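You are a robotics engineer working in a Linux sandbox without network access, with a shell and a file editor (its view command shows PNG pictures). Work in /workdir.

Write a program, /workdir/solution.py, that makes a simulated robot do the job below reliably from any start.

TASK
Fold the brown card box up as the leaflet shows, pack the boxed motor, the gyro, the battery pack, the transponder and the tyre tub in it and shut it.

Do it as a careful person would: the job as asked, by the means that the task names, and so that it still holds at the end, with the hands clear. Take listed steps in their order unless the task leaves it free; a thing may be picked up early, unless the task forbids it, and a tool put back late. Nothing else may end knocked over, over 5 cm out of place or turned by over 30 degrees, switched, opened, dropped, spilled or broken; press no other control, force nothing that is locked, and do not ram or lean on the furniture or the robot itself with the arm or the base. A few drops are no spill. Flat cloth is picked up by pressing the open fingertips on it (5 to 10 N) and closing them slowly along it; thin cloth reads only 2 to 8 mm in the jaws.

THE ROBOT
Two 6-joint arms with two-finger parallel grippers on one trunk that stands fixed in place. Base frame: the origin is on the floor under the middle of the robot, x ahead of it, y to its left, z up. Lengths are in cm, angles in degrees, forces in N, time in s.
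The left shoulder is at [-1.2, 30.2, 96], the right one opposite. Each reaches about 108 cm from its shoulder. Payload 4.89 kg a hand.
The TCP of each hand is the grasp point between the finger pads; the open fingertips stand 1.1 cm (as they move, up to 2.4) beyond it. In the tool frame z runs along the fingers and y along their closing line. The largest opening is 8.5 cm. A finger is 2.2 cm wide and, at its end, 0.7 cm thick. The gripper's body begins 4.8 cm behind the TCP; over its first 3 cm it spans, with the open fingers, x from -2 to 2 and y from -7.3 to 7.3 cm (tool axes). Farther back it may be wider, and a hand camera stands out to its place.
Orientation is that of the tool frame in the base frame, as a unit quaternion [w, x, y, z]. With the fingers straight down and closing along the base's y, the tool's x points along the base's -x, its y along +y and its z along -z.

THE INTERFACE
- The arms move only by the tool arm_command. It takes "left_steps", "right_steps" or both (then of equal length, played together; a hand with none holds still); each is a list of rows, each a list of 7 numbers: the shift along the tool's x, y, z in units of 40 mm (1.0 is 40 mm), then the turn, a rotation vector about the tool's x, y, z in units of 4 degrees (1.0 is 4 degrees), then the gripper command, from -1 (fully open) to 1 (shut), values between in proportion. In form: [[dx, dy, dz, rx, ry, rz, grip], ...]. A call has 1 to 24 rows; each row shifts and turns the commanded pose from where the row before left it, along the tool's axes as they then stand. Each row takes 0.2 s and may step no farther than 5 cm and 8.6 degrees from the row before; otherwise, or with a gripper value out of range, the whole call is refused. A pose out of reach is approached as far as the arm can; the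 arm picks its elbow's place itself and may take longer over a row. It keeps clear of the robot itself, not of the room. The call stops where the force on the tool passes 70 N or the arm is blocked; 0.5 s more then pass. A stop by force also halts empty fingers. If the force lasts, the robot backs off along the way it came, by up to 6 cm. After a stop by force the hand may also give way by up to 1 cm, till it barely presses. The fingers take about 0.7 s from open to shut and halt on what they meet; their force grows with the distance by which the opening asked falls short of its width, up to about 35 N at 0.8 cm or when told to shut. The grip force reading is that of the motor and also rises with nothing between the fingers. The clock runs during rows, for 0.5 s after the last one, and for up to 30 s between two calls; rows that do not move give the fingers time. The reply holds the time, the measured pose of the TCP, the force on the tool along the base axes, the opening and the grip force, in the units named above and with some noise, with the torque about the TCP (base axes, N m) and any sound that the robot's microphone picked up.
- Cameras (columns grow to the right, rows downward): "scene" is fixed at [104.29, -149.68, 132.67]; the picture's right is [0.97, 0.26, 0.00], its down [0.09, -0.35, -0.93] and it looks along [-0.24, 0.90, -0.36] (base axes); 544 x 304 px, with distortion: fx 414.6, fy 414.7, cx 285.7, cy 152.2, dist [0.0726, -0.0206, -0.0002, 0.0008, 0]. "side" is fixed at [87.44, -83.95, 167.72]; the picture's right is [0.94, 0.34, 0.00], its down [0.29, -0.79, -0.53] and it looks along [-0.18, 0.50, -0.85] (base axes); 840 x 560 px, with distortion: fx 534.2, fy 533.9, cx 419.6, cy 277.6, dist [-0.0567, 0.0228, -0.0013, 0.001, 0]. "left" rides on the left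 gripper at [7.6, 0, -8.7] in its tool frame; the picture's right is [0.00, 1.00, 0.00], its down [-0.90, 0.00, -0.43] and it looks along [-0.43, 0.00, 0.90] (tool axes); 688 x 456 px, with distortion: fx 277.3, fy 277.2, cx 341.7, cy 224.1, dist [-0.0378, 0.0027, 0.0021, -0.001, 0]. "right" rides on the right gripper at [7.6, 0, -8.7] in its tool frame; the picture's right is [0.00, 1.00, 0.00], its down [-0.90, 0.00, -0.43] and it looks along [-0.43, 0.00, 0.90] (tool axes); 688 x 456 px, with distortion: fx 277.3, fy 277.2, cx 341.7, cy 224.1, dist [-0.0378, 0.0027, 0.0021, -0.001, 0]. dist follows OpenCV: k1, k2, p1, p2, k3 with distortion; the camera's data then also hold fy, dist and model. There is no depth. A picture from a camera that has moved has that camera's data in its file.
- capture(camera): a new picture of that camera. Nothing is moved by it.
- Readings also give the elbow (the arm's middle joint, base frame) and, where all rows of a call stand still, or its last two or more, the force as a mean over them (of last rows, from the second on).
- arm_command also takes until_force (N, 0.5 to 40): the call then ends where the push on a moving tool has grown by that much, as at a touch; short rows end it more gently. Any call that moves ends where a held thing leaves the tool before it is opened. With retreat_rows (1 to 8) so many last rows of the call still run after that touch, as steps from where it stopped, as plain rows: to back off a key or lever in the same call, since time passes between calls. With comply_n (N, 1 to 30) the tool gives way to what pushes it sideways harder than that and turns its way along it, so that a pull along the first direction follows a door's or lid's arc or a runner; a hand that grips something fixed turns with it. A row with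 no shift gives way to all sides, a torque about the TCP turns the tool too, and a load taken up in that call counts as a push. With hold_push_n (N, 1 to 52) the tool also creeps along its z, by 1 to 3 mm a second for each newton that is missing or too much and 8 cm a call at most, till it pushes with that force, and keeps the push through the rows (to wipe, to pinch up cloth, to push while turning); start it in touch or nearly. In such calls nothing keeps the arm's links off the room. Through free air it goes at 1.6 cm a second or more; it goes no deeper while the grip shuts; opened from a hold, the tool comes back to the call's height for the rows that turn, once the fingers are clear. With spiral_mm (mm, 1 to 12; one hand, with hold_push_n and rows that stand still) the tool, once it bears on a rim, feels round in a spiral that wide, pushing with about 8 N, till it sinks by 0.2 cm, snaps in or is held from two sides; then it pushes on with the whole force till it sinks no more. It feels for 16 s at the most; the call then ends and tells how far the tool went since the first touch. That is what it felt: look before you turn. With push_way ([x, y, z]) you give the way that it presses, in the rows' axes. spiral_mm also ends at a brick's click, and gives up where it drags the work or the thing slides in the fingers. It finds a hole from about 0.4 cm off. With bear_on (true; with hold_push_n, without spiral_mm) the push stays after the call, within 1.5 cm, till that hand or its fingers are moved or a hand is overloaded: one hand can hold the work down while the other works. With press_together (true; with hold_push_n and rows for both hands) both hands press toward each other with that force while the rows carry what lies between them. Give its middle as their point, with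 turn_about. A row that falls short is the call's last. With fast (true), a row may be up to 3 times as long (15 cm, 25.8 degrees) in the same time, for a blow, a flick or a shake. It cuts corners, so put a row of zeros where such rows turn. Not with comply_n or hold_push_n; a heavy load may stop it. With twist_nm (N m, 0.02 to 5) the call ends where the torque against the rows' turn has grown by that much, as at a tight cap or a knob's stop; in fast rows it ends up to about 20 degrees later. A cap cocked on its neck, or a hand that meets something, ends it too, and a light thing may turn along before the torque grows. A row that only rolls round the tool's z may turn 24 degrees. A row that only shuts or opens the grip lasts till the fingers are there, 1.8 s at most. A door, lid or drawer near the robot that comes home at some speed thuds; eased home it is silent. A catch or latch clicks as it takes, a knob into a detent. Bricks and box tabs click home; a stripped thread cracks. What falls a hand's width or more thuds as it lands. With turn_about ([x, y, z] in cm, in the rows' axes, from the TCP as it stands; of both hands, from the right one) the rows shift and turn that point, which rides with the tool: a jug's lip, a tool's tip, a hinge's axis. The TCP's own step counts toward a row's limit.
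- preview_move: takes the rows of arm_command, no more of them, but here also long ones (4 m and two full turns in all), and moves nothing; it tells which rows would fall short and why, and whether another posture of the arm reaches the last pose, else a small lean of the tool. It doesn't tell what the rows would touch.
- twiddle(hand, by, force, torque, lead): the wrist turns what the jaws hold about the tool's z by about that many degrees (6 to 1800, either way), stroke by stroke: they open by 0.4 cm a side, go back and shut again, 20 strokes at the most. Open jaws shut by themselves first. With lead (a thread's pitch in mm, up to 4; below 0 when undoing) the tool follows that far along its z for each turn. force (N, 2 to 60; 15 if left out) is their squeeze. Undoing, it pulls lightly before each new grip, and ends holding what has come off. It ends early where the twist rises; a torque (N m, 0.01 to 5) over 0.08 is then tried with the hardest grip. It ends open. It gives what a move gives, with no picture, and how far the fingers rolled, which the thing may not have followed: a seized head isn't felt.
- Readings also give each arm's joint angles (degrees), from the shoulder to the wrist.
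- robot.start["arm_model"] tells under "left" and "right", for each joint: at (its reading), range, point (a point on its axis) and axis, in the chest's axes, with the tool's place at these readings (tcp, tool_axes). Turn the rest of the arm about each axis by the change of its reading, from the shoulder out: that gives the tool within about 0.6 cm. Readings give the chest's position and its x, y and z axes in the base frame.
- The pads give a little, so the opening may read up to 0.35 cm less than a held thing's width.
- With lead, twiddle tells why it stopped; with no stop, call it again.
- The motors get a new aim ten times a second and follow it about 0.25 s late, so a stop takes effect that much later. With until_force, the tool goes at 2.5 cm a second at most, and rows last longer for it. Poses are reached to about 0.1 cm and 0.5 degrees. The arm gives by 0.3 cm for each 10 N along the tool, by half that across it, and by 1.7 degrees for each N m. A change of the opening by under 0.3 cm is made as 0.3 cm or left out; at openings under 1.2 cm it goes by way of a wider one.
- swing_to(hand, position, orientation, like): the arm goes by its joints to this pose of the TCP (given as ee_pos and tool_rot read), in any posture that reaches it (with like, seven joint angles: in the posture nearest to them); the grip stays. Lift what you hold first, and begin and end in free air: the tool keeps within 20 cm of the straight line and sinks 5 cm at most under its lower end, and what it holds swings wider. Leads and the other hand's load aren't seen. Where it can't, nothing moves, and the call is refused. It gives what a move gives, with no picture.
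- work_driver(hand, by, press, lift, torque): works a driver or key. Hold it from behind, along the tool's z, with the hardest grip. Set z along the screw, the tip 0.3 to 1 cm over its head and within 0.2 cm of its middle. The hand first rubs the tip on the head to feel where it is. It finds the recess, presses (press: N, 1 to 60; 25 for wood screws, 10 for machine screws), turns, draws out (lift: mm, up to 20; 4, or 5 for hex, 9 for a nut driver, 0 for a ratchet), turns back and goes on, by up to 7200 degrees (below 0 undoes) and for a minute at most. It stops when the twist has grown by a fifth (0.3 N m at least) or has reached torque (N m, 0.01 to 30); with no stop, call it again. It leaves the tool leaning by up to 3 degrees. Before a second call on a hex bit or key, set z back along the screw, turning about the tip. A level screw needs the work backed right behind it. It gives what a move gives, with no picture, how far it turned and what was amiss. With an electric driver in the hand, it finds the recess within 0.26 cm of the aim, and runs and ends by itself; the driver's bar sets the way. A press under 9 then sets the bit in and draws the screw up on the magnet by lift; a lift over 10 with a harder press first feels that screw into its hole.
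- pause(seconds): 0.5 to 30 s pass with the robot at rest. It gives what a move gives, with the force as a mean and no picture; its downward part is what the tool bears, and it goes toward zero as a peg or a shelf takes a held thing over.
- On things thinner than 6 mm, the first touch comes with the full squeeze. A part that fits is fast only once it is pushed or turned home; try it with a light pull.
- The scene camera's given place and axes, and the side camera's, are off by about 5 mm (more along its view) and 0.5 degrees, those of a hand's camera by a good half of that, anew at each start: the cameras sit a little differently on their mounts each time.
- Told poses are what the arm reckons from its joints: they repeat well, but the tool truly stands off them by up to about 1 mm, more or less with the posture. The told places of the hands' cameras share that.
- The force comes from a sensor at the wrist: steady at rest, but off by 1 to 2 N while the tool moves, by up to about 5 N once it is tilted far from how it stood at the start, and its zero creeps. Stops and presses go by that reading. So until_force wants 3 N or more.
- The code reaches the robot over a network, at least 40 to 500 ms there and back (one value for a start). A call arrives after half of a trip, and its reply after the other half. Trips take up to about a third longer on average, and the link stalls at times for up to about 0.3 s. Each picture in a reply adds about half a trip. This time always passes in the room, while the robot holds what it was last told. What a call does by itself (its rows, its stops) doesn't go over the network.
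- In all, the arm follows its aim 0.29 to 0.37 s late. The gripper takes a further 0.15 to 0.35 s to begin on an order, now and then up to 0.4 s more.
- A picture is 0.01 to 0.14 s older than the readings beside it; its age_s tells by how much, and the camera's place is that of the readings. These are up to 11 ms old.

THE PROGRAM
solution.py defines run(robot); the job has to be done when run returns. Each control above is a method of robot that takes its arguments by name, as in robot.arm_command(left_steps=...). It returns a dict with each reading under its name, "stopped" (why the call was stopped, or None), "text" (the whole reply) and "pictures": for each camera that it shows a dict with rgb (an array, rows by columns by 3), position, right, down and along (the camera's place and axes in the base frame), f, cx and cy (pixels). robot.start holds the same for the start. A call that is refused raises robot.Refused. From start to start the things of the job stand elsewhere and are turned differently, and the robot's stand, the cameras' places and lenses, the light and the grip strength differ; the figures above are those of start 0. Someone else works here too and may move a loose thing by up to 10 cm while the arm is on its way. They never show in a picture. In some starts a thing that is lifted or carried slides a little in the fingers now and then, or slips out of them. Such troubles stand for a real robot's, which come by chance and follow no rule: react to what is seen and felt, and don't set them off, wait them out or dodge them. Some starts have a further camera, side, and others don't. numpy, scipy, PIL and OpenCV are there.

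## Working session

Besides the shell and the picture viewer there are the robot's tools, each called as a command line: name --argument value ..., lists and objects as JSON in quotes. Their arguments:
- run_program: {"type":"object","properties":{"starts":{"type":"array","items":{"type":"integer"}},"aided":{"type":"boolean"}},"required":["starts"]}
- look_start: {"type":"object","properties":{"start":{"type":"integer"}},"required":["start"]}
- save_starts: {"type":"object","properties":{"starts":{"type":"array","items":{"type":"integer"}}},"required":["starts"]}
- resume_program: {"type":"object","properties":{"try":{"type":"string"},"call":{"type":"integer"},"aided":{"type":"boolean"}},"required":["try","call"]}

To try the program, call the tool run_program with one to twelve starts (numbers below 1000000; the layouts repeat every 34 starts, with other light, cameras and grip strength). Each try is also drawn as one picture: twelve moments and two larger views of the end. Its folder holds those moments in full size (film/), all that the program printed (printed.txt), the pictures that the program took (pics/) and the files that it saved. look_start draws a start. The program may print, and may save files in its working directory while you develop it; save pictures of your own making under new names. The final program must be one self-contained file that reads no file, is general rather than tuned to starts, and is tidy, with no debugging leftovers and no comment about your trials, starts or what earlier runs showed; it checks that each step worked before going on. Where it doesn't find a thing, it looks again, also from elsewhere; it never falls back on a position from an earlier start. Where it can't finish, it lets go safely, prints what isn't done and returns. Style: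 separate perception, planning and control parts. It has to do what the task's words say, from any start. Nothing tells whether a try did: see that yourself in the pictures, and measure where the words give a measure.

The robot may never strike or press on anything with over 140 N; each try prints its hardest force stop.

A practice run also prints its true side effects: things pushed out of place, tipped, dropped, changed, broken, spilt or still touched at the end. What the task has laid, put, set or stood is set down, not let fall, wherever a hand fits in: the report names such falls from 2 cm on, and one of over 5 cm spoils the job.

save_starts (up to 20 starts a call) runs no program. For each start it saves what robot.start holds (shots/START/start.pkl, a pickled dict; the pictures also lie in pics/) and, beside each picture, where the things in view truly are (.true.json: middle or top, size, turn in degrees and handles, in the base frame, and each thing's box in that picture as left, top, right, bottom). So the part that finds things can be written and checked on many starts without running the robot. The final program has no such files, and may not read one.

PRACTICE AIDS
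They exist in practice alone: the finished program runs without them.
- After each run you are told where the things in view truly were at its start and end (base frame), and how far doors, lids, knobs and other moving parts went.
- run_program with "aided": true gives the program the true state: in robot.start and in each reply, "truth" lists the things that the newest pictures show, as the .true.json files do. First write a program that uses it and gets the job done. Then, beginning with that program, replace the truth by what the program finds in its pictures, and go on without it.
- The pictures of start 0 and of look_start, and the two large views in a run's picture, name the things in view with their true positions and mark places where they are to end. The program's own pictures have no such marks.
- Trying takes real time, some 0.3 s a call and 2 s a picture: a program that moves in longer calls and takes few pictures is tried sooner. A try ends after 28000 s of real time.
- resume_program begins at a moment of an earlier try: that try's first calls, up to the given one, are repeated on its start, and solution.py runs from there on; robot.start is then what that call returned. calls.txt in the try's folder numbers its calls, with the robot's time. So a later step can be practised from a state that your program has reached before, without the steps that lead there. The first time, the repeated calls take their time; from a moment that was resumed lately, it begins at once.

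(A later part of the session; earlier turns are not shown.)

View /workdir/tmp/side0.png

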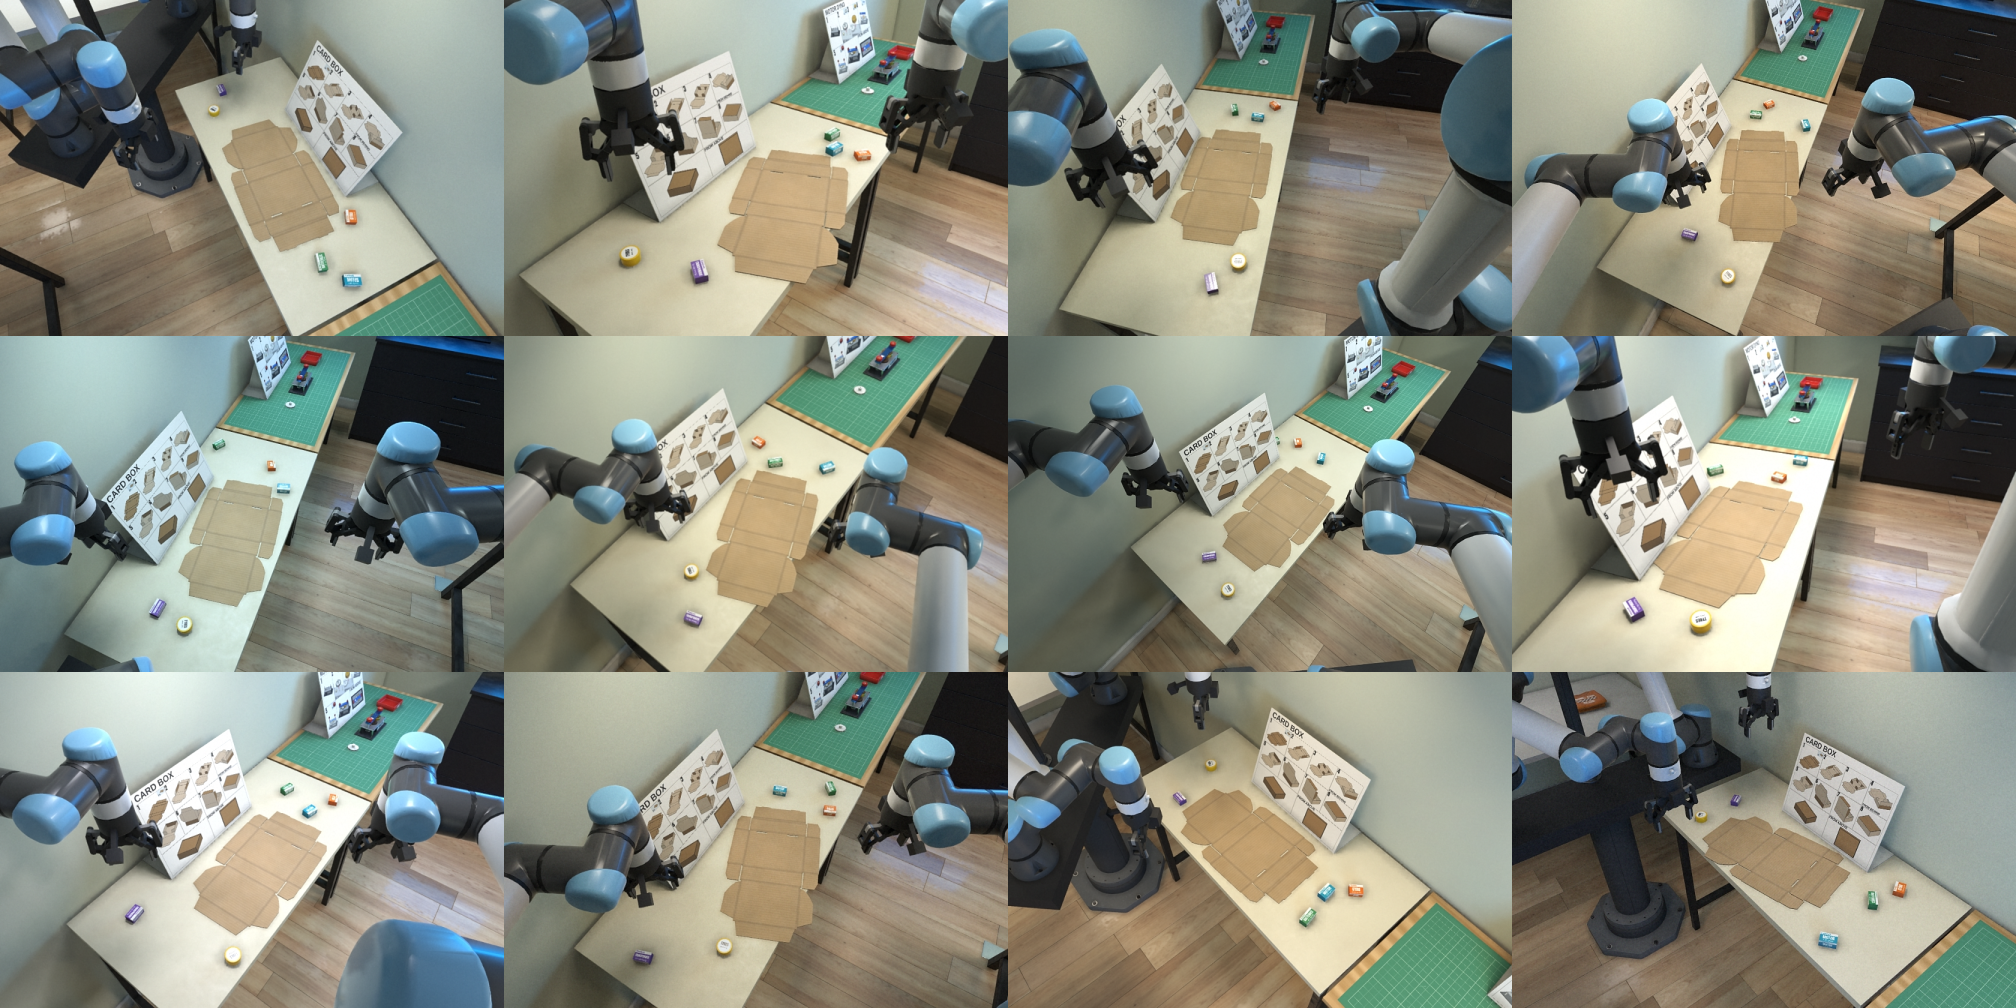

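```bash
cd /workdir; cat > tmp/geo.py <<'E'
import json,pickle,glob,numpy as np,cv2,collections
acc=collections.defaultdict(list)
for s in range(34):
    th={}
    for f in glob.glob(f'shots/{s}/pics/*.true.json'):
        for t in json.load(open(f))['things']: th[t['name']]=t
    b=th['brown card box']
    # accurate yaw from pivots
    a=np.array(th['brown card box lid flap']['pivot'][:2])-np.array(b['centre'][:2]) if 'brown card box lid flap' in th else None
    if a is None: continue
    yaw=np.arctan2(a[1],a[0])-np.pi/2
    R=np.array([[np.cos(yaw),-np.sin(yaw),0],[np.sin(yaw),np.cos(yaw),0],[0,0,1]])
    c=np.array(b['centre'])
    for n,t in th.items():
        if 'brown' in n:
            for k in ('centre','pivot','top'):
                if k in t: acc[n,k].append(R.T@(np.array(t[k])-c))
            if 'handles' in t: acc[n,'handle'].append(R.T@(np.array(t['handles'][0])-c))
            if 'axis' in t: acc[n,'axis'].append(R.T@np.array(t['axis'])); acc[n,'so'].append(t['shut_open'])
    print(s,b['yaw'],round(np.degrees(yaw),1),end=' | ')
print()
for k,v in sorted(acc.items()): print(k,len(v),np.round(np.mean(v,0),2),np.round(np.std(v,0),2))
E
python3 tmp/geo.py; python3 -c "
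import cv2
a=cv2.imread('shots/7/pics/000_side.png');print(a.shape)
b=cv2.imread('shots/0/pics/000_side.png')
cv2.imwrite('tmp/a.png',cv2.resize(b[50:440,350:690],None,fx=3,fy=3,interpolation=cv2.INTER_CUBIC))
"
```

```text
0 41.0 40.7 | 1 66.0 66.2 | 2 49.0 49.0 | 3 65.0 64.6 | 4 99.0 -261.5 | 5 66.0 66.1 | 6 47.0 46.7 | 7 41.0 41.1 | 8 47.0 46.7 | 9 67.0 66.7 | 10 49.0 49.0 | 11 104.0 -256.1 | 12 37.0 36.8 | 13 54.0 54.1 | 14 35.0 35.1 | 15 47.0 46.8 | 16 36.0 36.2 | 17 33.0 32.7 | 18 62.0 62.0 | 19 61.0 61.1 | 21 39.0 39.1 | 22 45.0 45.0 | 23 55.0 54.7 | 24 54.0 54.0 | 26 99.0 -260.8 | 27 47.0 46.8 | 28 85.0 85.4 | 29 48.0 48.2 | 30 34.0 34.0 | 31 36.0 35.7 | 32 32.0 31.8 | 33 66.0 65.5 | 
('brown card box', 'centre') 32 [0. 0. 0.] [0. 0. 0.]
('brown card box back wall', 'axis') 29 [1. 0. 0.] [0. 0. 0.]
('brown card box back wall', 'centre') 29 [0.   9.98 0.  ] [0.04 0.04 0.  ]
('brown card box back wall', 'pivot') 29 [-0.   7.4  0. ] [0.04 0.04 0.  ]
('brown card box back wall', 'so') 29 [90.  0.] [0. 0.]
('brown card box front wall', 'axis') 4 [-1.  0.  0.] [0. 0. 0.]
('brown card box front wall', 'centre') 4 [ 0.01 -9.95  0.  ] [0.03 0.04 0.  ]
('brown card box front wall', 'pivot') 4 [-0.01 -7.37  0.  ] [0.02 0.05 0.  ]
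('brown card box front wall', 'so') 4 [90.  0.] [0. 0.]
('brown card box inside', 'top') 32 [0.01 0.18 0.2 ] [0.04 0.05 0.  ]
('brown card box left back ear', 'axis') 32 [1. 0. 0.] [0. 0. 0.]
('brown card box left back ear', 'centre') 32 [-12.2    9.91   0.  ] [0.03 0.04 0.  ]
('brown card box left back ear', 'handle') 32 [-11.18  12.11   0.  ] [0.04 0.05 0.  ]
('brown card box left back ear', 'pivot') 32 [-12.27   7.06   0.  ] [0.04 0.04 0.  ]
('brown card box left back ear', 'so') 32 [90.  0.] [0. 0.]
('brown card box left front ear', 'axis') 18 [-1. -0.  0.] [0. 0. 0.]
('brown card box left front ear', 'centre') 18 [-12.2  -10.01   0.  ] [0.04 0.05 0.  ]
('brown card box left front ear', 'handle') 18 [-11.18 -12.28   0.  ] [0.05 0.04 0.  ]
('brown card box left front ear', 'pivot') 18 [-12.27  -7.08   0.  ] [0.03 0.04 0.  ]
('brown card box left front ear', 'so') 18 [90.  0.] [0. 0.]
('brown card box left lid wing', 'axis') 32 [-0.  1.  0.] [0. 0. 0.]
('brown card box left lid wing', 'centre') 32 [-11.13  19.73   0.  ] [0.03 0.04 0.  ]
('brown card box left lid wing', 'handle') 32 [-12.7   20.93   0.  ] [0.03 0.05 0.  ]
('brown card box left lid wing', 'pivot') 32 [-9.21 19.43  0.  ] [0.04 0.04 0.  ]
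('brown card box left lid wing', 'so') 32 [90.  0.] [0. 0.]
('brown card box left side', 'axis') 30 [-0.  1.  0.] [0. 0. 0.]
('brown card box left side', 'centre') 30 [-12.21  -0.02   0.  ] [0.04 0.05 0.  ]
('brown card box left side', 'pivot') 30 [-9.65 -0.    0.  ] [0.04 0.05 0.  ]
('brown card box left side', 'so') 30 [90.  0.] [0. 0.]
('brown card box lid', 'axis') 31 [1. 0. 0.] [0. 0. 0.]
('brown card box lid', 'centre') 31 [-1.000e-02  1.943e+01  0.000e+00] [0.03 0.04 0.  ]
('brown card box lid', 'pivot') 31 [-1.000e-02  1.252e+01  0.000e+00] [0.04 0.04 0.  ]
('brown card box lid', 'so') 31 [90.  0.] [0. 0.]
('brown card box lid flap', 'axis') 32 [1. 0. 0.] [0. 0. 0.]
('brown card box lid flap', 'centre') 32 [-1.000e-02  2.843e+01  0.000e+00] [0.04 0.04 0.  ]
('brown card box lid flap', 'handle') 32 [-1.000e-02  2.982e+01  0.000e+00] [0.04 0.04 0.  ]
('brown card box lid flap', 'pivot') 32 [ 0.  26.3  0. ] [0.   0.05 0.  ]
('brown card box lid flap', 'so') 32 [90.  0.] [0. 0.]
('brown card box right back ear', 'axis') 20 [ 1. -0.  0.] [0. 0. 0.]
('brown card box right back ear', 'centre') 20 [12.21  9.93  0.  ] [0.04 0.05 0.  ]
('brown card box right back ear', 'handle') 20 [11.78 12.11  0.  ] [0.03 0.04 0.  ]
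('brown card box right back ear', 'pivot') 20 [12.28  7.08  0.  ] [0.03 0.03 0.  ]
('brown card box right back ear', 'so') 20 [90.  0.] [0. 0.]
('brown card box right lid wing', 'axis') 32 [ 0. -1.  0.] [0. 0. 0.]
('brown card box right lid wing', 'centre') 32 [11.13 19.75  0.  ] [0.04 0.03 0.  ]
('brown card box right lid wing', 'handle') 32 [12.69 20.95  0.  ] [0.04 0.04 0.  ]
('brown card box right lid wing', 'pivot') 32 [ 9.2  19.44  0.  ] [0.04 0.05 0.  ]
('brown card box right lid wing', 'so') 32 [90.  0.] [0. 0.]
('brown card box right side', 'axis') 1 [-0. -1.  0.] [0. 0. 0.]
('brown card box right side', 'centre') 1 [12.26  0.06  0.  ] [0. 0. 0.]
('brown card box right side', 'pivot') 1 [9.62 0.03 0.  ] [0. 0. 0.]
('brown card box right side', 'so') 1 [90.  0.] [0. 0.]
('brown card box wall top', 'axis') 1 [-1. -0.  0.] [0. 0. 0.]
('brown card box wall top', 'centre') 1 [-1.000e-02 -1.286e+01  0.000e+00] [0. 0. 0.]
('brown card box wall top', 'pivot') 1 [ 1.00e-02 -1.25e+01  0.00e+00] [0. 0. 0.]
('brown card box wall top', 'so') 1 [90.  0.] [0. 0.]
(560, 840, 3)
```

View /workdir/tmp/a.png

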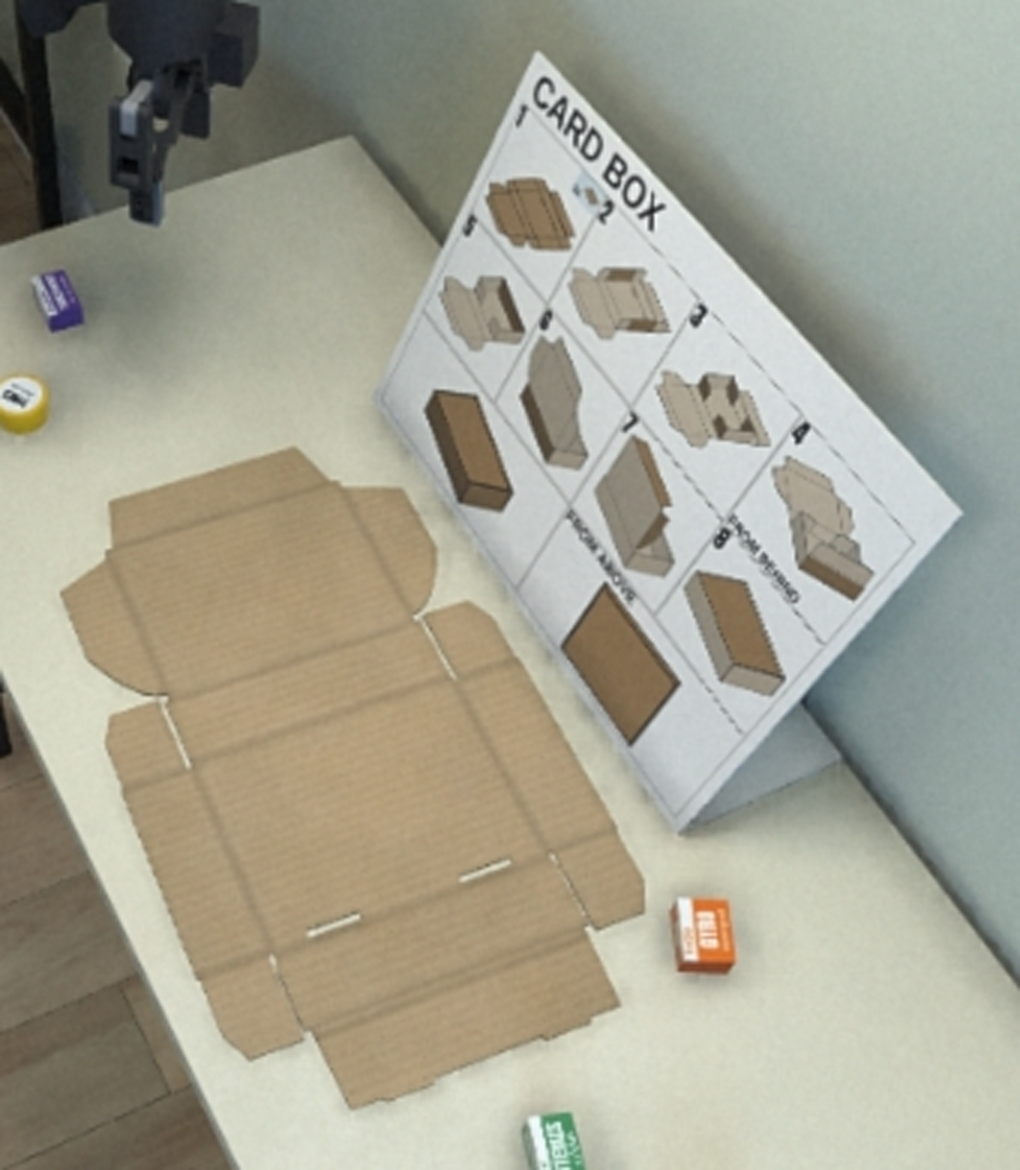

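```bash
mkdir -p /workdir/dev; cd /workdir/dev; cat > xlib.py <<'E'
import numpy as np, cv2, pickle, time, json
from scipy.spatial.transform import Rotation as Rot, Slerp
np.set_printoptions(precision=2, suppress=True, linewidth=200)
def unit(v):
    v=np.asarray(v,float); return v/np.linalg.norm(v)
def pose(p,R):
    T=np.eye(4); T[:3,:3]=R; T[:3,3]=p; return T
def rot(axis,deg): return Rot.from_rotvec(unit(axis)*np.radians(deg)).as_matrix()
def frame(z,y=None,x=None):
    z=unit(z)
    if y is not None:
        y=np.asarray(y,float); y=unit(y-z*(y@z)); x=np.cross(y,z)
    else:
        x=np.asarray(x,float); x=unit(x-z*(x@z)); y=np.cross(z,x)
    return np.column_stack([x,y,z])
def q2R(q): return Rot.from_quat([q[1],q[2],q[3],q[0]]).as_matrix()
def R2q(R):
    q=Rot.from_matrix(R).as_quat(); return [float(q[3]),float(q[0]),float(q[1]),float(q[2])]
def interp(A,B,t):
    rv=Rot.from_matrix(A[:3,:3].T@B[:3,:3]).as_rotvec()
    return pose(A[:3,3]*(1-t)+B[:3,3]*t,A[:3,:3]@Rot.from_rotvec(rv*t).as_matrix())
def gap(A,B):
    return np.linalg.norm(A[:3,3]-B[:3,3]),np.degrees(Rot.from_matrix(A[:3,:3].T@B[:3,:3]).magnitude())
def row(A,B,g):
    d=A[:3,:3].T@(B[:3,3]-A[:3,3])/4.0
    r=np.degrees(Rot.from_matrix(A[:3,:3].T@B[:3,:3]).as_rotvec())/4.0
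    return [float(v) for v in (*d,*r,g)]
CAMR=np.column_stack([[0,1,0],unit([-0.9,0,-0.43]),unit([-0.43,0,0.9])])
CAMP=np.array([7.6,0,-8.7])
def cam_pose(eye,target,down):
    z=unit(np.asarray(target,float)-eye); C=frame(z,y=down)
    R=C@CAMR.T
    return pose(np.asarray(eye,float)-R@CAMP,R)
class Rig:
    def __init__(s,robot):
        s.r=robot; s.last=robot.start; s.truth={}
        s.cmd={h:s.meas(h) for h in('left','right')}
        s.grip={h:float(np.clip(1-2*robot.start[h+'_width']/8.5,-1,1)) for h in s.cmd}
        s.note(robot.start)
    def note(s,rep):
        s.last=rep
        tr=rep.get('truth')
        if tr:
            for t in (tr['things'] if isinstance(tr,dict) else tr): s.truth[t['name']]=t
    def meas(s,h): return pose(s.last[h+'_ee_pos'],q2R(s.last[h+'_tool_rot']))
    def go(s,left=None,right=None,gl=None,gr=None,step=4.0,turn=8.0,hold=0,quiet=False,**kw):
        way={h:([w] if isinstance(w,np.ndarray) else list(w)) for h,w in(('left',left),('right',right)) if w is not None}
        for h,g in(('left',gl),('right',gr)):
            if g is not None:
                s.grip[h]=g; way.setdefault(h,[s.cmd[h]])
        n=max(len(w) for w in way.values())
        for h in way: way[h]=[s.cmd[h]]+way[h]+[way[h][-1]]*(n-len(way[h]))
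        path={h:[s.cmd[h]] for h in way}
        for i in range(n):
            k=1
            for h in way:
                d,a=gap(way[h][i],way[h][i+1]); k=max(k,int(np.ceil(max(d/step,a/turn)-1e-6)))
            for h in way: path[h]+=[interp(way[h][i],way[h][i+1],(j+1)/k) for j in range(k)]
        for h in way: path[h]+=[path[h][-1]]*hold
        N=len(path[h])-1
        for a in range(0,N,24):
            b=min(N,a+24)
            args={h+'_steps':[row(path[h][i],path[h][i+1],s.grip[h]) for i in range(a,b)] for h in way}
            rep=s.r.arm_command(**args,**kw); s.note(rep)
            for h in way:
                s.cmd[h]=path[h][b]
                d,an=gap(s.cmd[h],s.meas(h))
                if not quiet: print(f"t={rep['clock']:.1f} {h} cmd{s.cmd[h][:3,3]} err{s.meas(h)[:3,3]-s.cmd[h][:3,3]} {an:.1f}deg F{np.array(rep[h+'_force'])} w{rep[h+'_width']} stop={rep['stopped']}")
                if rep['stopped'] or kw: s.cmd[h]=s.meas(h)
            if rep['stopped']: return rep
        return rep
    def swing(s,h,T,like=None):
        kw={} if like is None else {'like':[float(v) for v in like]}
        rep=s.r.swing_to(hand=h,position=[float(v) for v in T[:3,3]],orientation=R2q(T[:3,:3]),**kw); s.note(rep); s.cmd[h]=T
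        print('swing',h,gap(T,s.meas(h)),rep[h+'_joint angles'],rep['stopped']); return rep
    def snap(s,cam):
        rep=s.r.capture(camera=cam); s.note(rep); return rep['pictures'][cam]
    def angles(s):
        return {n.replace('brown card box ',''):t['now'] for n,t in s.truth.items() if 'now' in t}
E
cat > mk.sh <<'E'
#!/bin/bash
cd /workdir/dev; cat xlib.py "$@" > ../solution.py
E
chmod +x mk.sh
cat > e1.py <<'E'
def run(robot):
    g=Rig(robot)
    print(type(robot.start.get('truth')), [m for m in dir(robot) if not m.startswith('_')])
    u=unit([1,-1,0]); v=unit([1,1,0]); z=np.array([0,0,1.])
    c=np.array([80.3,-33.7,74.1])
    T=cam_pose(c+[-3,3,34],c+[-3,3,0],[1,0,0])
    rep=g.go(right=T); print(rep['text']); print(rep.keys(), rep['pictures'].keys())
    p=g.snap('right'); print(g.last['text']); print(g.angles())
    L=np.array([89.8,-9.1,88.5]); n=unit(-v*np.cos(.5)+z*np.sin(.5))
    for du,dz,dist in((0,2,30),(-9,3,21),(9,3,21)):
        t=L+u*du+z*dz
        T=cam_pose(t+n*dist,t,-z)
        g.go(right=T); g.snap('right')
E
./mk.sh e1.py
```

```text
(no output)
```

run_program --starts '[0]' --aided true

```text
start 0: the program ran to its end; ended at 11 s after 8 calls; force stops 0; side effects: none; picture: runs/003_start0/film.png
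truly, at the start (base frame, cm): brown card box middle [80.3, -33.7, 74.1], turned 41.0 degrees; boxed motor middle [106.7, -54.8, 75.2], turned 19.0 degrees; brown card box inside top [80.2, -33.6, 74.3], turned 41.0 degrees; gyro middle [102.7, -35.6, 75.0], turned 107.0 degrees; battery pack middle [97.3, -52.7, 75.2], turned 117.0 degrees; transponder middle [43.2, 2.0, 75.0], turned 131.0 degrees; tyre tub middle [45.0, -9.5, 75.1], turned 168.0 degrees; brown card box lid flap middle [61.7, -12.1, 74.1], turned to 0.0 degrees (shut 90.0, open 0.0); brown card box lid middle [67.6, -19.0, 74.1], turned to 0.0 degrees (shut 90.0, open 0.0); brown card box right lid wing middle [75.9, -11.5, 74.1], turned to 0.0 degrees (shut 90.0, open 0.0); brown card box left lid wing middle [59.0, -26.0, 74.1], turned to 0.0 degrees (shut 90.0, open 0.0); card box leaflet middle [89.8, -9.1, 88.5], turned -45.0 degrees; brown card box back wall middle [73.8, -26.1, 74.1], turned to -0.0 degrees (shut 90.0, open 0.0); brown card box left back ear middle [64.6, -34.1, 74.1], turned to 0.0 degrees (shut 90.0, open 0.0); brown card box right back ear middle [83.1, -18.2, 74.1], turned to 0.0 degrees (shut 90.0, open 0.0); brown card box left side middle [71.0, -41.7, 74.1], turned to 0.0 degrees (shut 90.0, open 0.0)
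truly, at the end (base frame, cm): brown card box middle [80.3, -33.7, 74.1], turned 41.0 degrees; boxed motor middle [106.7, -54.8, 75.2], turned 19.0 degrees; brown card box inside top [80.2, -33.6, 74.3], turned 41.0 degrees; gyro middle [102.7, -35.6, 75.0], turned 107.0 degrees; battery pack middle [97.3, -52.7, 75.2], turned 117.0 degrees; transponder middle [43.2, 2.0, 75.0], turned 131.0 degrees; tyre tub middle [45.0, -9.5, 75.1], turned 168.0 degrees; card box leaflet middle [89.8, -9.1, 88.5], turned -45.0 degrees; brown card box right side middle [89.5, -25.7, 74.1], turned to 0.0 degrees (shut 90.0, open 0.0); brown card box right back ear middle [83.1, -18.2, 74.1], turned to 0.0 degrees (shut 90.0, open 0.0); brown card box right front ear middle [96.1, -33.3, 74.1], turned to -0.0 degrees (shut 90.0, open 0.0); brown card box back wall middle [73.8, -26.1, 74.1], turned to -0.0 degrees (shut 90.0, open 0.0); brown card box lid flap middle [61.7, -12.1, 74.1], turned to 0.0 degrees (shut 90.0, open 0.0); brown card box right lid wing middle [75.9, -11.5, 74.1], turned to 0.0 degrees (shut 90.0, open 0.0); brown card box front wall middle [86.8, -41.2, 74.1], turned to -0.0 degrees (shut 90.0, open 0.0); brown card box wall top middle [88.7, -43.4, 74.1], turned to -0.0 degrees (shut 90.0, open 0.0)
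truly, parts that move: brown card box lid flap turns from 90 (shut) to 0 (open) degrees: 0 at the start, 0 to 0 on the way, 0 at the end; brown card box lid turns from 90 (shut) to 0 (open) degrees: 0 at the start, 0 to 0 on the way, 0 at the end; brown card box right lid wing turns from 90 (shut) to 0 (open) degrees: 0 at the start, 0 to 0 on the way, 0 at the end; brown card box left lid wing turns from 90 (shut) to 0 (open) degrees: 0 at the start, 0 to 0 on the way, 0 at the end; brown card box back wall turns from 90 (shut) to 0 (open) degrees: -0 at the start, -0 to -0 on the way, -0 at the end; brown card box left back ear turns from 90 (shut) to 0 (open) degrees: 0 at the start, 0 to 0 on the way, 0 at the end; brown card box right back ear turns from 90 (shut) to 0 (open) degrees: 0 at the start, 0 to 0 on the way, 0 at the end; brown card box left side turns from 90 (shut) to 0 (open) degrees: 0 at the start, 0 to 0 on the way, 0 at the end
<class 'list'> ['Refused', 'start']
t=2.8 right cmd[ 80.41 -30.7   96.97] err[ 0.    0.1  -0.11] 0.1deg F[-0.5 -1.3  0.3] w8.51 stop=None
clock: 2.8
left_ee_pos: [55.88, -4.22, 97.22]
left_tool_rot: [0.0, 0.0, 1.0, 0.0]
left_force: [-0.3, 0.1, -0.2]
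left_torque: [-0.03, -0.05, 0.0]
left_width: 8.51
left_grasp_force: 0.0
left_joint angles: [31.5, 27.2, 0.0, 81.1, 108.4, 90.0, 31.5]
left_elbow: [22.21, 31.3, 133.79]
right_ee_pos: [80.41, -30.6, 96.86]
right_tool_rot: [-0.221, 0.0, 0.975, -0.001]
right_force: [-0.5, -1.3, 0.3]
right_torque: [0.18, -0.09, -0.03]
right_width: 8.51
right_grasp_force: 0.0
right_joint angles: [-1.3, 59.7, 0.0, 22.2, 56.4, 90.7, -1.1]
right_elbow: [42.72, -42.11, 117.49]
right joints allow a turn about the tool's z of: [170.0, -170.0]
chest position: [0.03, 0.0, 96.0]
chest axes: [[1.0, 0.0001, -0.0002], [-0.0001, 1.0, -0.0001], [0.0002, 0.0001, 1.0]]
dict_keys(['stopped', 'text', 'clock', 'left_ee_pos', 'left_tool_rot', 'left_force', 'left_torque', 'left_width', 'left_grasp_force', 'left_joint angles', 'left_elbow', 'right_ee_pos', 'right_tool_rot', 'right_force', 'right_torque', 'right_width', 'right_grasp_force', 'right_joint angles', 'right_elbow', "right joints allow a turn about the tool's z of", 'chest position', 'chest axes', 'truth', 'pictures']) dict_keys([])
taken
{'lid flap': 0.0, 'lid': 0.0, 'right lid wing': 0.0, 'left lid wing': 0.0, 'back wall': -0.0, 'left back ear': 0.0, 'right back ear': 0.0, 'left side': 0.0, 'right side': 0.0, 'front wall': -0.0, 'wall top': -0.0, 'right front ear': -0.0}
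t=7.5 right cmd[ 77.03 -21.87  96.82] err[-0.02 -0.04 -0.04] 0.3deg F[ 2.3  1.3 -0.6] w8.51 stop=None
t=9.2 right cmd[76.26 -9.92 93.51] err[-0.08  0.03 -0.09] 1.2deg F[2.2 1.4 0. ] w8.51 stop=None
t=11.1 right cmd[ 88.98 -22.64  93.51] err[-0.07 -0.08 -0.09] 0.4deg F[ 2.   1.9 -0.3] w8.51 stop=None
```

```bash
cd /workdir; ls -R runs/003_start0 | head -60; cat runs/003_start0/calls.txt
```

```text
runs/003_start0:
calls.txt
film
film.png
pics
printed.txt
solution.py

runs/003_start0/film:
00_0s.png
01_0s.png
02_0s.png
03_7s.png
04_7s.png
05_7s.png
06_7s.png
07_7s.png
08_7s.png
09_11s.png
10_11s.png
11_11s.png

runs/003_start0/pics:
000_left.json
000_left.png
000_right.json
000_right.png
000_scene.json
000_scene.png
000_side.json
000_side.png
002_right.json
002_right.png
005_right.json
005_right.png
007_right.json
007_right.png
009_right.json
009_right.png
1 2.8 s arm_command
2 2.9 s capture
3 7.5 s arm_command
4 7.6 s capture
5 9.2 s arm_command
6 9.2 s capture
7 11.1 s arm_command
8 11.1 s capture
```

```bash
cd /workdir; python3 -c "
import cv2,numpy as np
p='runs/003_start0/pics/'
a=[cv2.imread(p+f'{k:03d}_right.png') for k in (2,5,7,9)]
cv2.imwrite('tmp/a.png',cv2.resize(np.vstack([np.hstack(a[:2]),np.hstack(a[2:])]),None,fx=1.45,fy=1.45,interpolation=cv2.INTER_CUBIC))
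"
```

```text
(no output)
```

View /workdir/tmp/a.png

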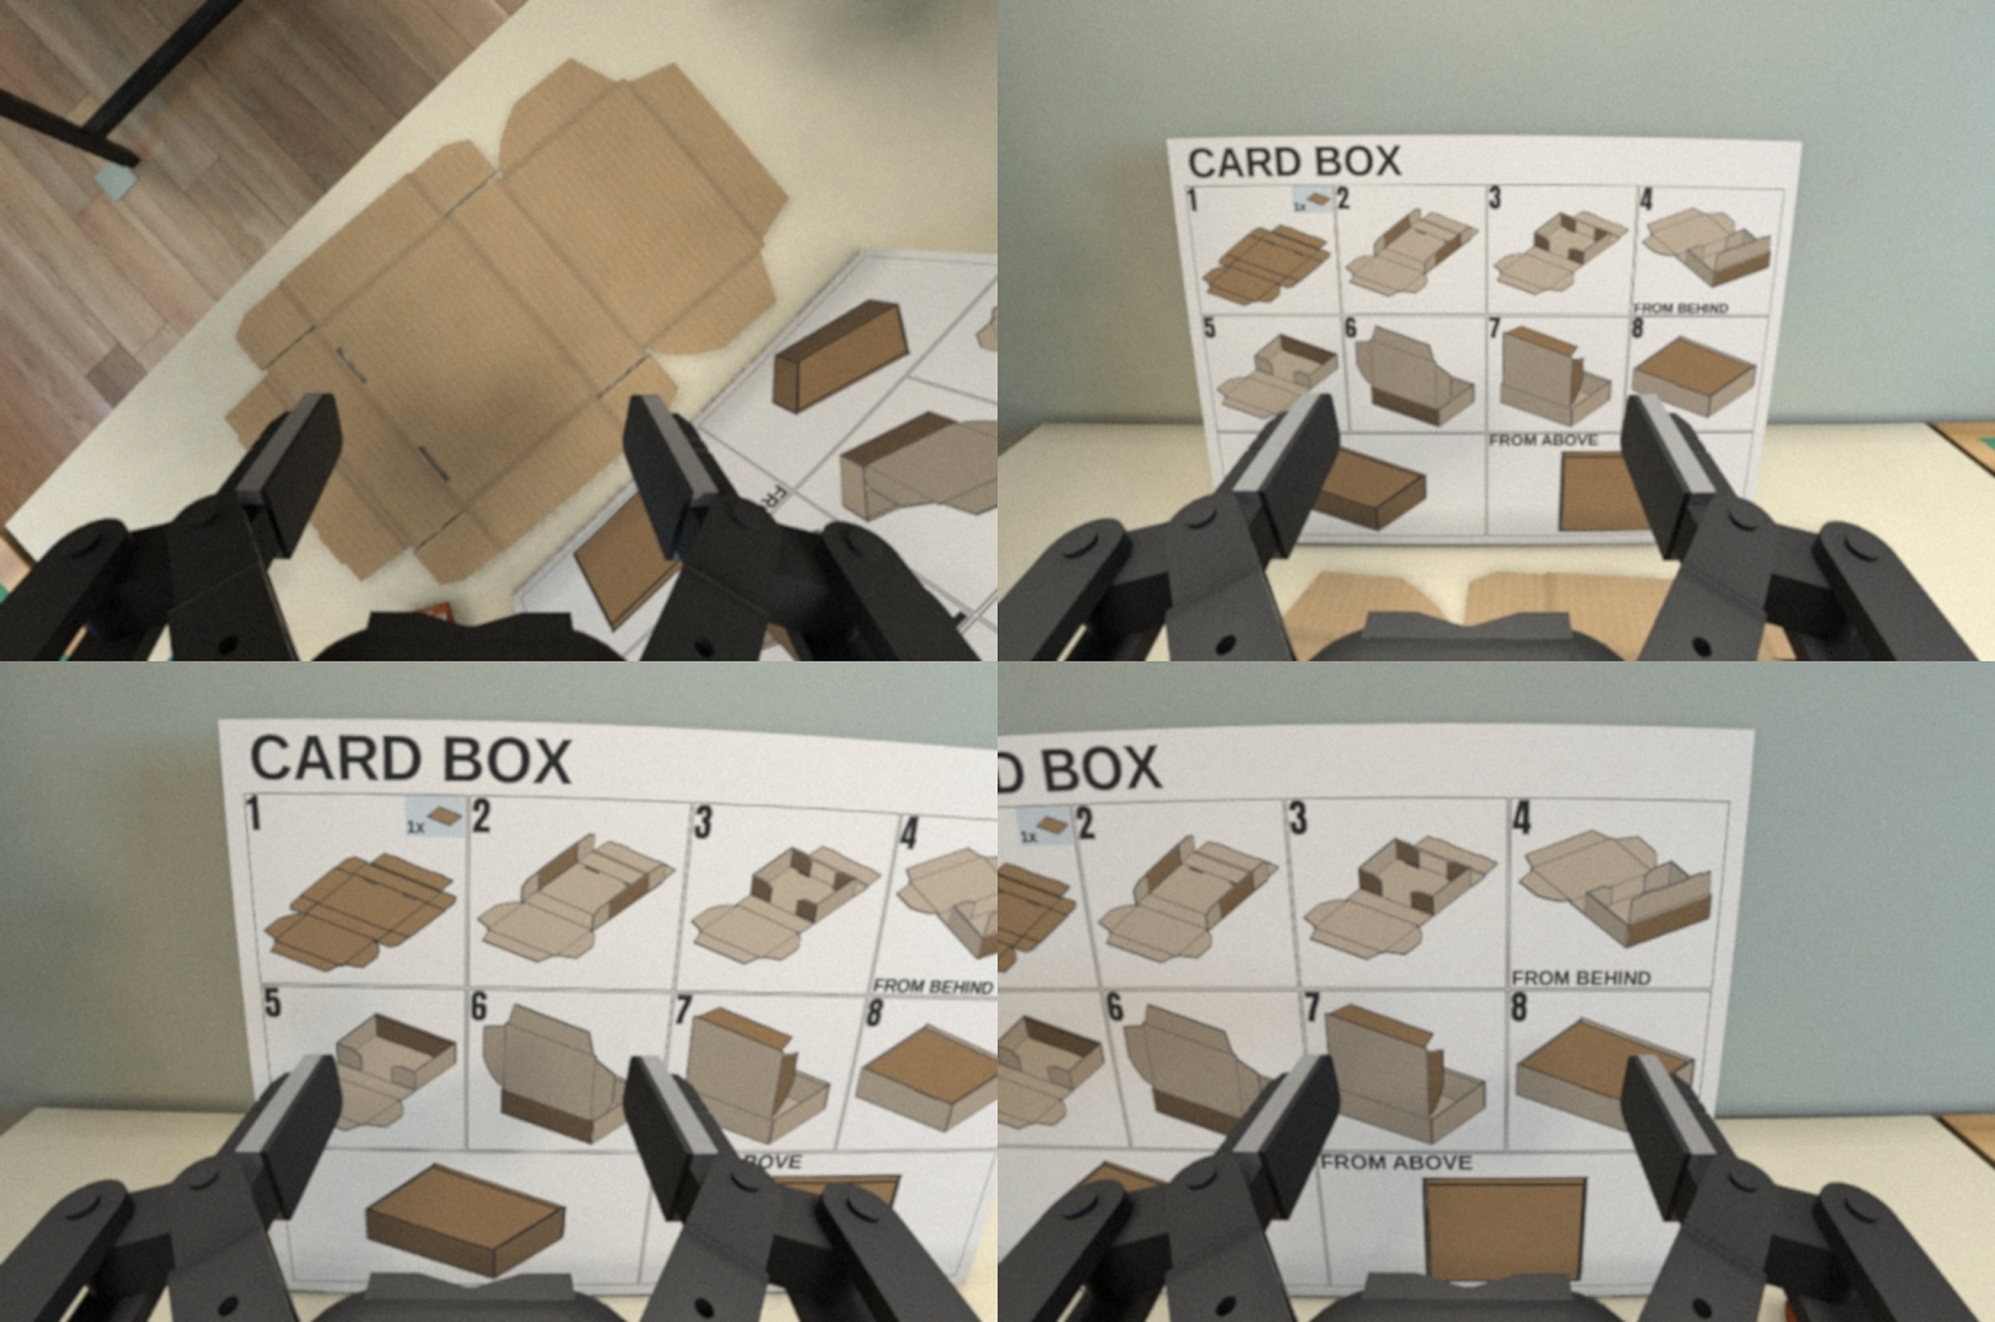

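```bash
cd /workdir/dev; cat > vis.py <<'E'
import numpy as np, cv2, json, pickle, glob
def loadpic(path):
    p=json.load(open(path.replace('.png','.json'))); p['rgb']=cv2.imread(path)[:,:,::-1].copy()
    return p
def KR(p):
    K=np.array([[p['f'],0,p['cx']],[0,p.get('fy',p['f']),p['cy']],[0,0,1.]])
    R=np.array([p['right'],p['down'],p['along']],float)
    return K,R,np.array(p['position'],float),np.array(p.get('dist',[0]*5),float)
def proj(p,P):
    K,R,c,d=KR(p); Q=(np.asarray(P,float).reshape(-1,3)-c)@R.T
    z=np.maximum(Q[:,2],1e-3); x=Q[:,0]/z; y=Q[:,1]/z; r2=x*x+y*y
    k=1+d[0]*r2+d[1]*r2*r2
    xd=x*k+2*d[2]*x*y+d[3]*(r2+2*x*x); yd=y*k+d[2]*(r2+2*y*y)+2*d[3]*x*y
    uv=np.c_[K[0,0]*xd+K[0,2],K[1,1]*yd+K[1,2]]; uv[(r2>3)|(Q[:,2]<1)]=-1e4
    return uv
def back(p,uv,z):
    K,R,c,d=KR(p); n=cv2.undistortPoints(np.asarray(uv,float).reshape(-1,1,2),K,d).reshape(-1,2)
    r=np.c_[n,np.ones(len(n))]@R
    return c+r*((z-c[2])/r[:,2])[:,None]
def ortho(p,o,ex,ey,xr,yr,s,z):
    xs=np.arange(xr[0],xr[1],1/s); ys=np.arange(yr[1],yr[0],-1/s)
    X,Y=np.meshgrid(xs,ys)
    P=np.array([o[0],o[1],z])+X.reshape(-1,1)*np.array([ex[0],ex[1],0])+Y.reshape(-1,1)*np.array([ey[0],ey[1],0])
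    uv=proj(p,P).reshape(*X.shape,2).astype(np.float32)
    return cv2.remap(p['rgb'],uv[...,0],uv[...,1],cv2.INTER_CUBIC)
def truth(s):
    th={}
    for f in glob.glob(f'/workdir/shots/{s}/pics/*.true.json'):
        for t in json.load(open(f))['things']: th[t['name']]=t
    return th
E
cat > /tmp/t.py <<'E'
import sys; sys.path.insert(0,'/workdir/dev')
from vis import *
np.set_printoptions(precision=2,suppress=True)
p=loadpic('/workdir/shots/0/pics/000_side.png')
P=back(p,[(292,151),(468,96),(728,432),(484,558)],74)
u=np.array([.7071,-.7071,0]); v=np.array([.7071,.7071,0])
print(P, np.c_[P@u,P@v])
p=loadpic('/workdir/runs/003_start0/pics/002_right.png')
a=np.radians(40.7); ex=np.array([np.cos(a),np.sin(a)]); ey=np.array([-ex[1],ex[0]])
im=ortho(p,[80.3,-33.7],ey,-ex,(-22,34),(-18,18),30,74.3).copy()
for k in range(-22,34,2):
    cv2.line(im,((k+22)*30,0),((k+22)*30,12),(255,0,0),1); cv2.putText(im,str(k),((k+22)*30,25),0,.45,(255,0,0))
for k in range(-18,18,2):
    cv2.line(im,(0,(18-k)*30),(12,(18-k)*30),(255,0,0),1); cv2.putText(im,str(-k),(14,(18-k)*30),0,.45,(255,0,0))
cv2.imwrite('/workdir/tmp/a.png',im[:,:,::-1])
ims=[]
for s in range(34):
    d=pickle.load(open(f'/workdir/shots/{s}/start.pkl','rb'))
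    print(s,{c:np.round(q['position']).astype(int).tolist() for c,q in d['pictures'].items() if c in('scene','side')}, d['pictures']['scene']['rgb'].shape, d['pictures']['left']['rgb'].shape,d['pictures']['left']['f'])
    ims.append(cv2.resize(d['pictures']['scene']['rgb'],(400,224),interpolation=cv2.INTER_AREA))
cv2.imwrite('/workdir/tmp/b.png',np.vstack([np.hstack(ims[r*5:r*5+5]) for r in range(6)])[:,:,::-1])
E
python3 /tmp/t.py
```

```text
[[ 24.96  -4.63  74.  ]
 [ 59.49  29.72  74.  ]
 [129.93 -40.13  74.  ]
 [ 94.61 -74.06  74.  ]] [[ 20.92  14.38]
 [ 21.05  63.08]
 [120.25  63.5 ]
 [119.27  14.52]]
0 {'scene': [104, -150, 133], 'side': [87, -84, 168]} (304, 544, 3) (456, 688, 3) 277.3
1 {'scene': [123, -137, 139], 'side': [2, -2, 141]} (304, 544, 3) (456, 688, 3) 277.3
2 {'scene': [88, -122, 107], 'side': [13, 0, 152]} (304, 544, 3) (456, 688, 3) 277.3
3 {'scene': [79, -114, 113], 'side': [24, -1, 163]} (304, 544, 3) (456, 688, 3) 277.3
4 {'scene': [182, -37, 110], 'side': [16, 5, 165]} (304, 544, 3) (456, 688, 3) 277.3
5 {'scene': [71, -116, 113], 'side': [-1, -17, 192]} (304, 544, 3) (456, 688, 3) 277.3
6 {'scene': [98, -112, 109], 'side': [14, -14, 164]} (304, 544, 3) (456, 688, 3) 277.3
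7 {'scene': [104, -120, 119], 'side': [4, 4, 139]} (304, 544, 3) (456, 688, 3) 277.3
8 {'scene': [107, -118, 125], 'side': [5, -13, 162]} (304, 544, 3) (456, 688, 3) 277.3
9 {'scene': [118, -109, 112], 'side': [22, -3, 170]} (304, 544, 3) (456, 688, 3) 277.3
10 {'scene': [70, -114, 129], 'side': [82, -106, 192]} (304, 544, 3) (456, 688, 3) 277.3
11 {'scene': [130, -37, 108], 'side': [145, -35, 170]} (304, 544, 3) (456, 688, 3) 277.3
12 {'scene': [100, -112, 124], 'side': [17, -18, 164]} (304, 544, 3) (456, 688, 3) 277.3
13 {'scene': [103, -122, 107], 'side': [82, -93, 166]} (304, 544, 3) (456, 688, 3) 277.3
14 {'scene': [68, -112, 125], 'side': [-2, 0, 133]} (304, 544, 3) (456, 688, 3) 277.3
15 {'scene': [106, -99, 126], 'side': [13, -11, 164]} (304, 544, 3) (456, 688, 3) 277.3
16 {'scene': [106, -103, 122], 'side': [3, -14, 142]} (304, 544, 3) (456, 688, 3) 277.3
17 {'scene': [103, -153, 111], 'side': [16, -12, 162]} (304, 544, 3) (456, 688, 3) 277.3
18 {'scene': [107, -112, 122], 'side': [12, -6, 160]} (304, 544, 3) (456, 688, 3) 277.3
19 {'scene': [93, -118, 123], 'side': [13, 1, 151]} (304, 544, 3) (456, 688, 3) 277.3
20 {'scene': [111, -111, 108], 'side': [4, -4, 143]} (304, 544, 3) (456, 688, 3) 277.3
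21 {'scene': [96, -125, 118], 'side': [91, -171, 193]} (304, 544, 3) (456, 688, 3) 277.3
22 {'scene': [82, -113, 121], 'side': [106, -167, 175]} (304, 544, 3) (456, 688, 3) 277.3
23 {'scene': [-13, -14, 124], 'side': [106, -128, 164]} (304, 544, 3) (456, 688, 3) 277.3
24 {'scene': [72, -122, 117], 'side': [103, -119, 180]} (304, 544, 3) (456, 688, 3) 277.3
25 {'scene': [112, -147, 127], 'side': [90, -119, 183]} (304, 544, 3) (456, 688, 3) 277.3
26 {'scene': [158, -52, 115], 'side': [123, -14, 195]} (304, 544, 3) (456, 688, 3) 277.3
27 {'scene': [102, -111, 105], 'side': [92, -85, 158]} (304, 544, 3) (456, 688, 3) 277.3
28 {'scene': [-3, -17, 108], 'side': [110, -7, 166]} (304, 544, 3) (456, 688, 3) 277.3
29 {'scene': [-5, 10, 108], 'side': [89, -108, 137]} (304, 544, 3) (456, 688, 3) 277.3
30 {'scene': [66, -118, 109], 'side': [10, -23, 163]} (304, 544, 3) (456, 688, 3) 277.3
31 {'scene': [-6, 12, 127], 'side': [76, -111, 139]} (304, 544, 3) (456, 688, 3) 277.3
32 {'scene': [73, -119, 124], 'side': [78, -112, 191]} (304, 544, 3) (456, 688, 3) 277.3
33 {'scene': [80, -126, 120], 'side': [93, -178, 182]} (304, 544, 3) (456, 688, 3) 277.3
```

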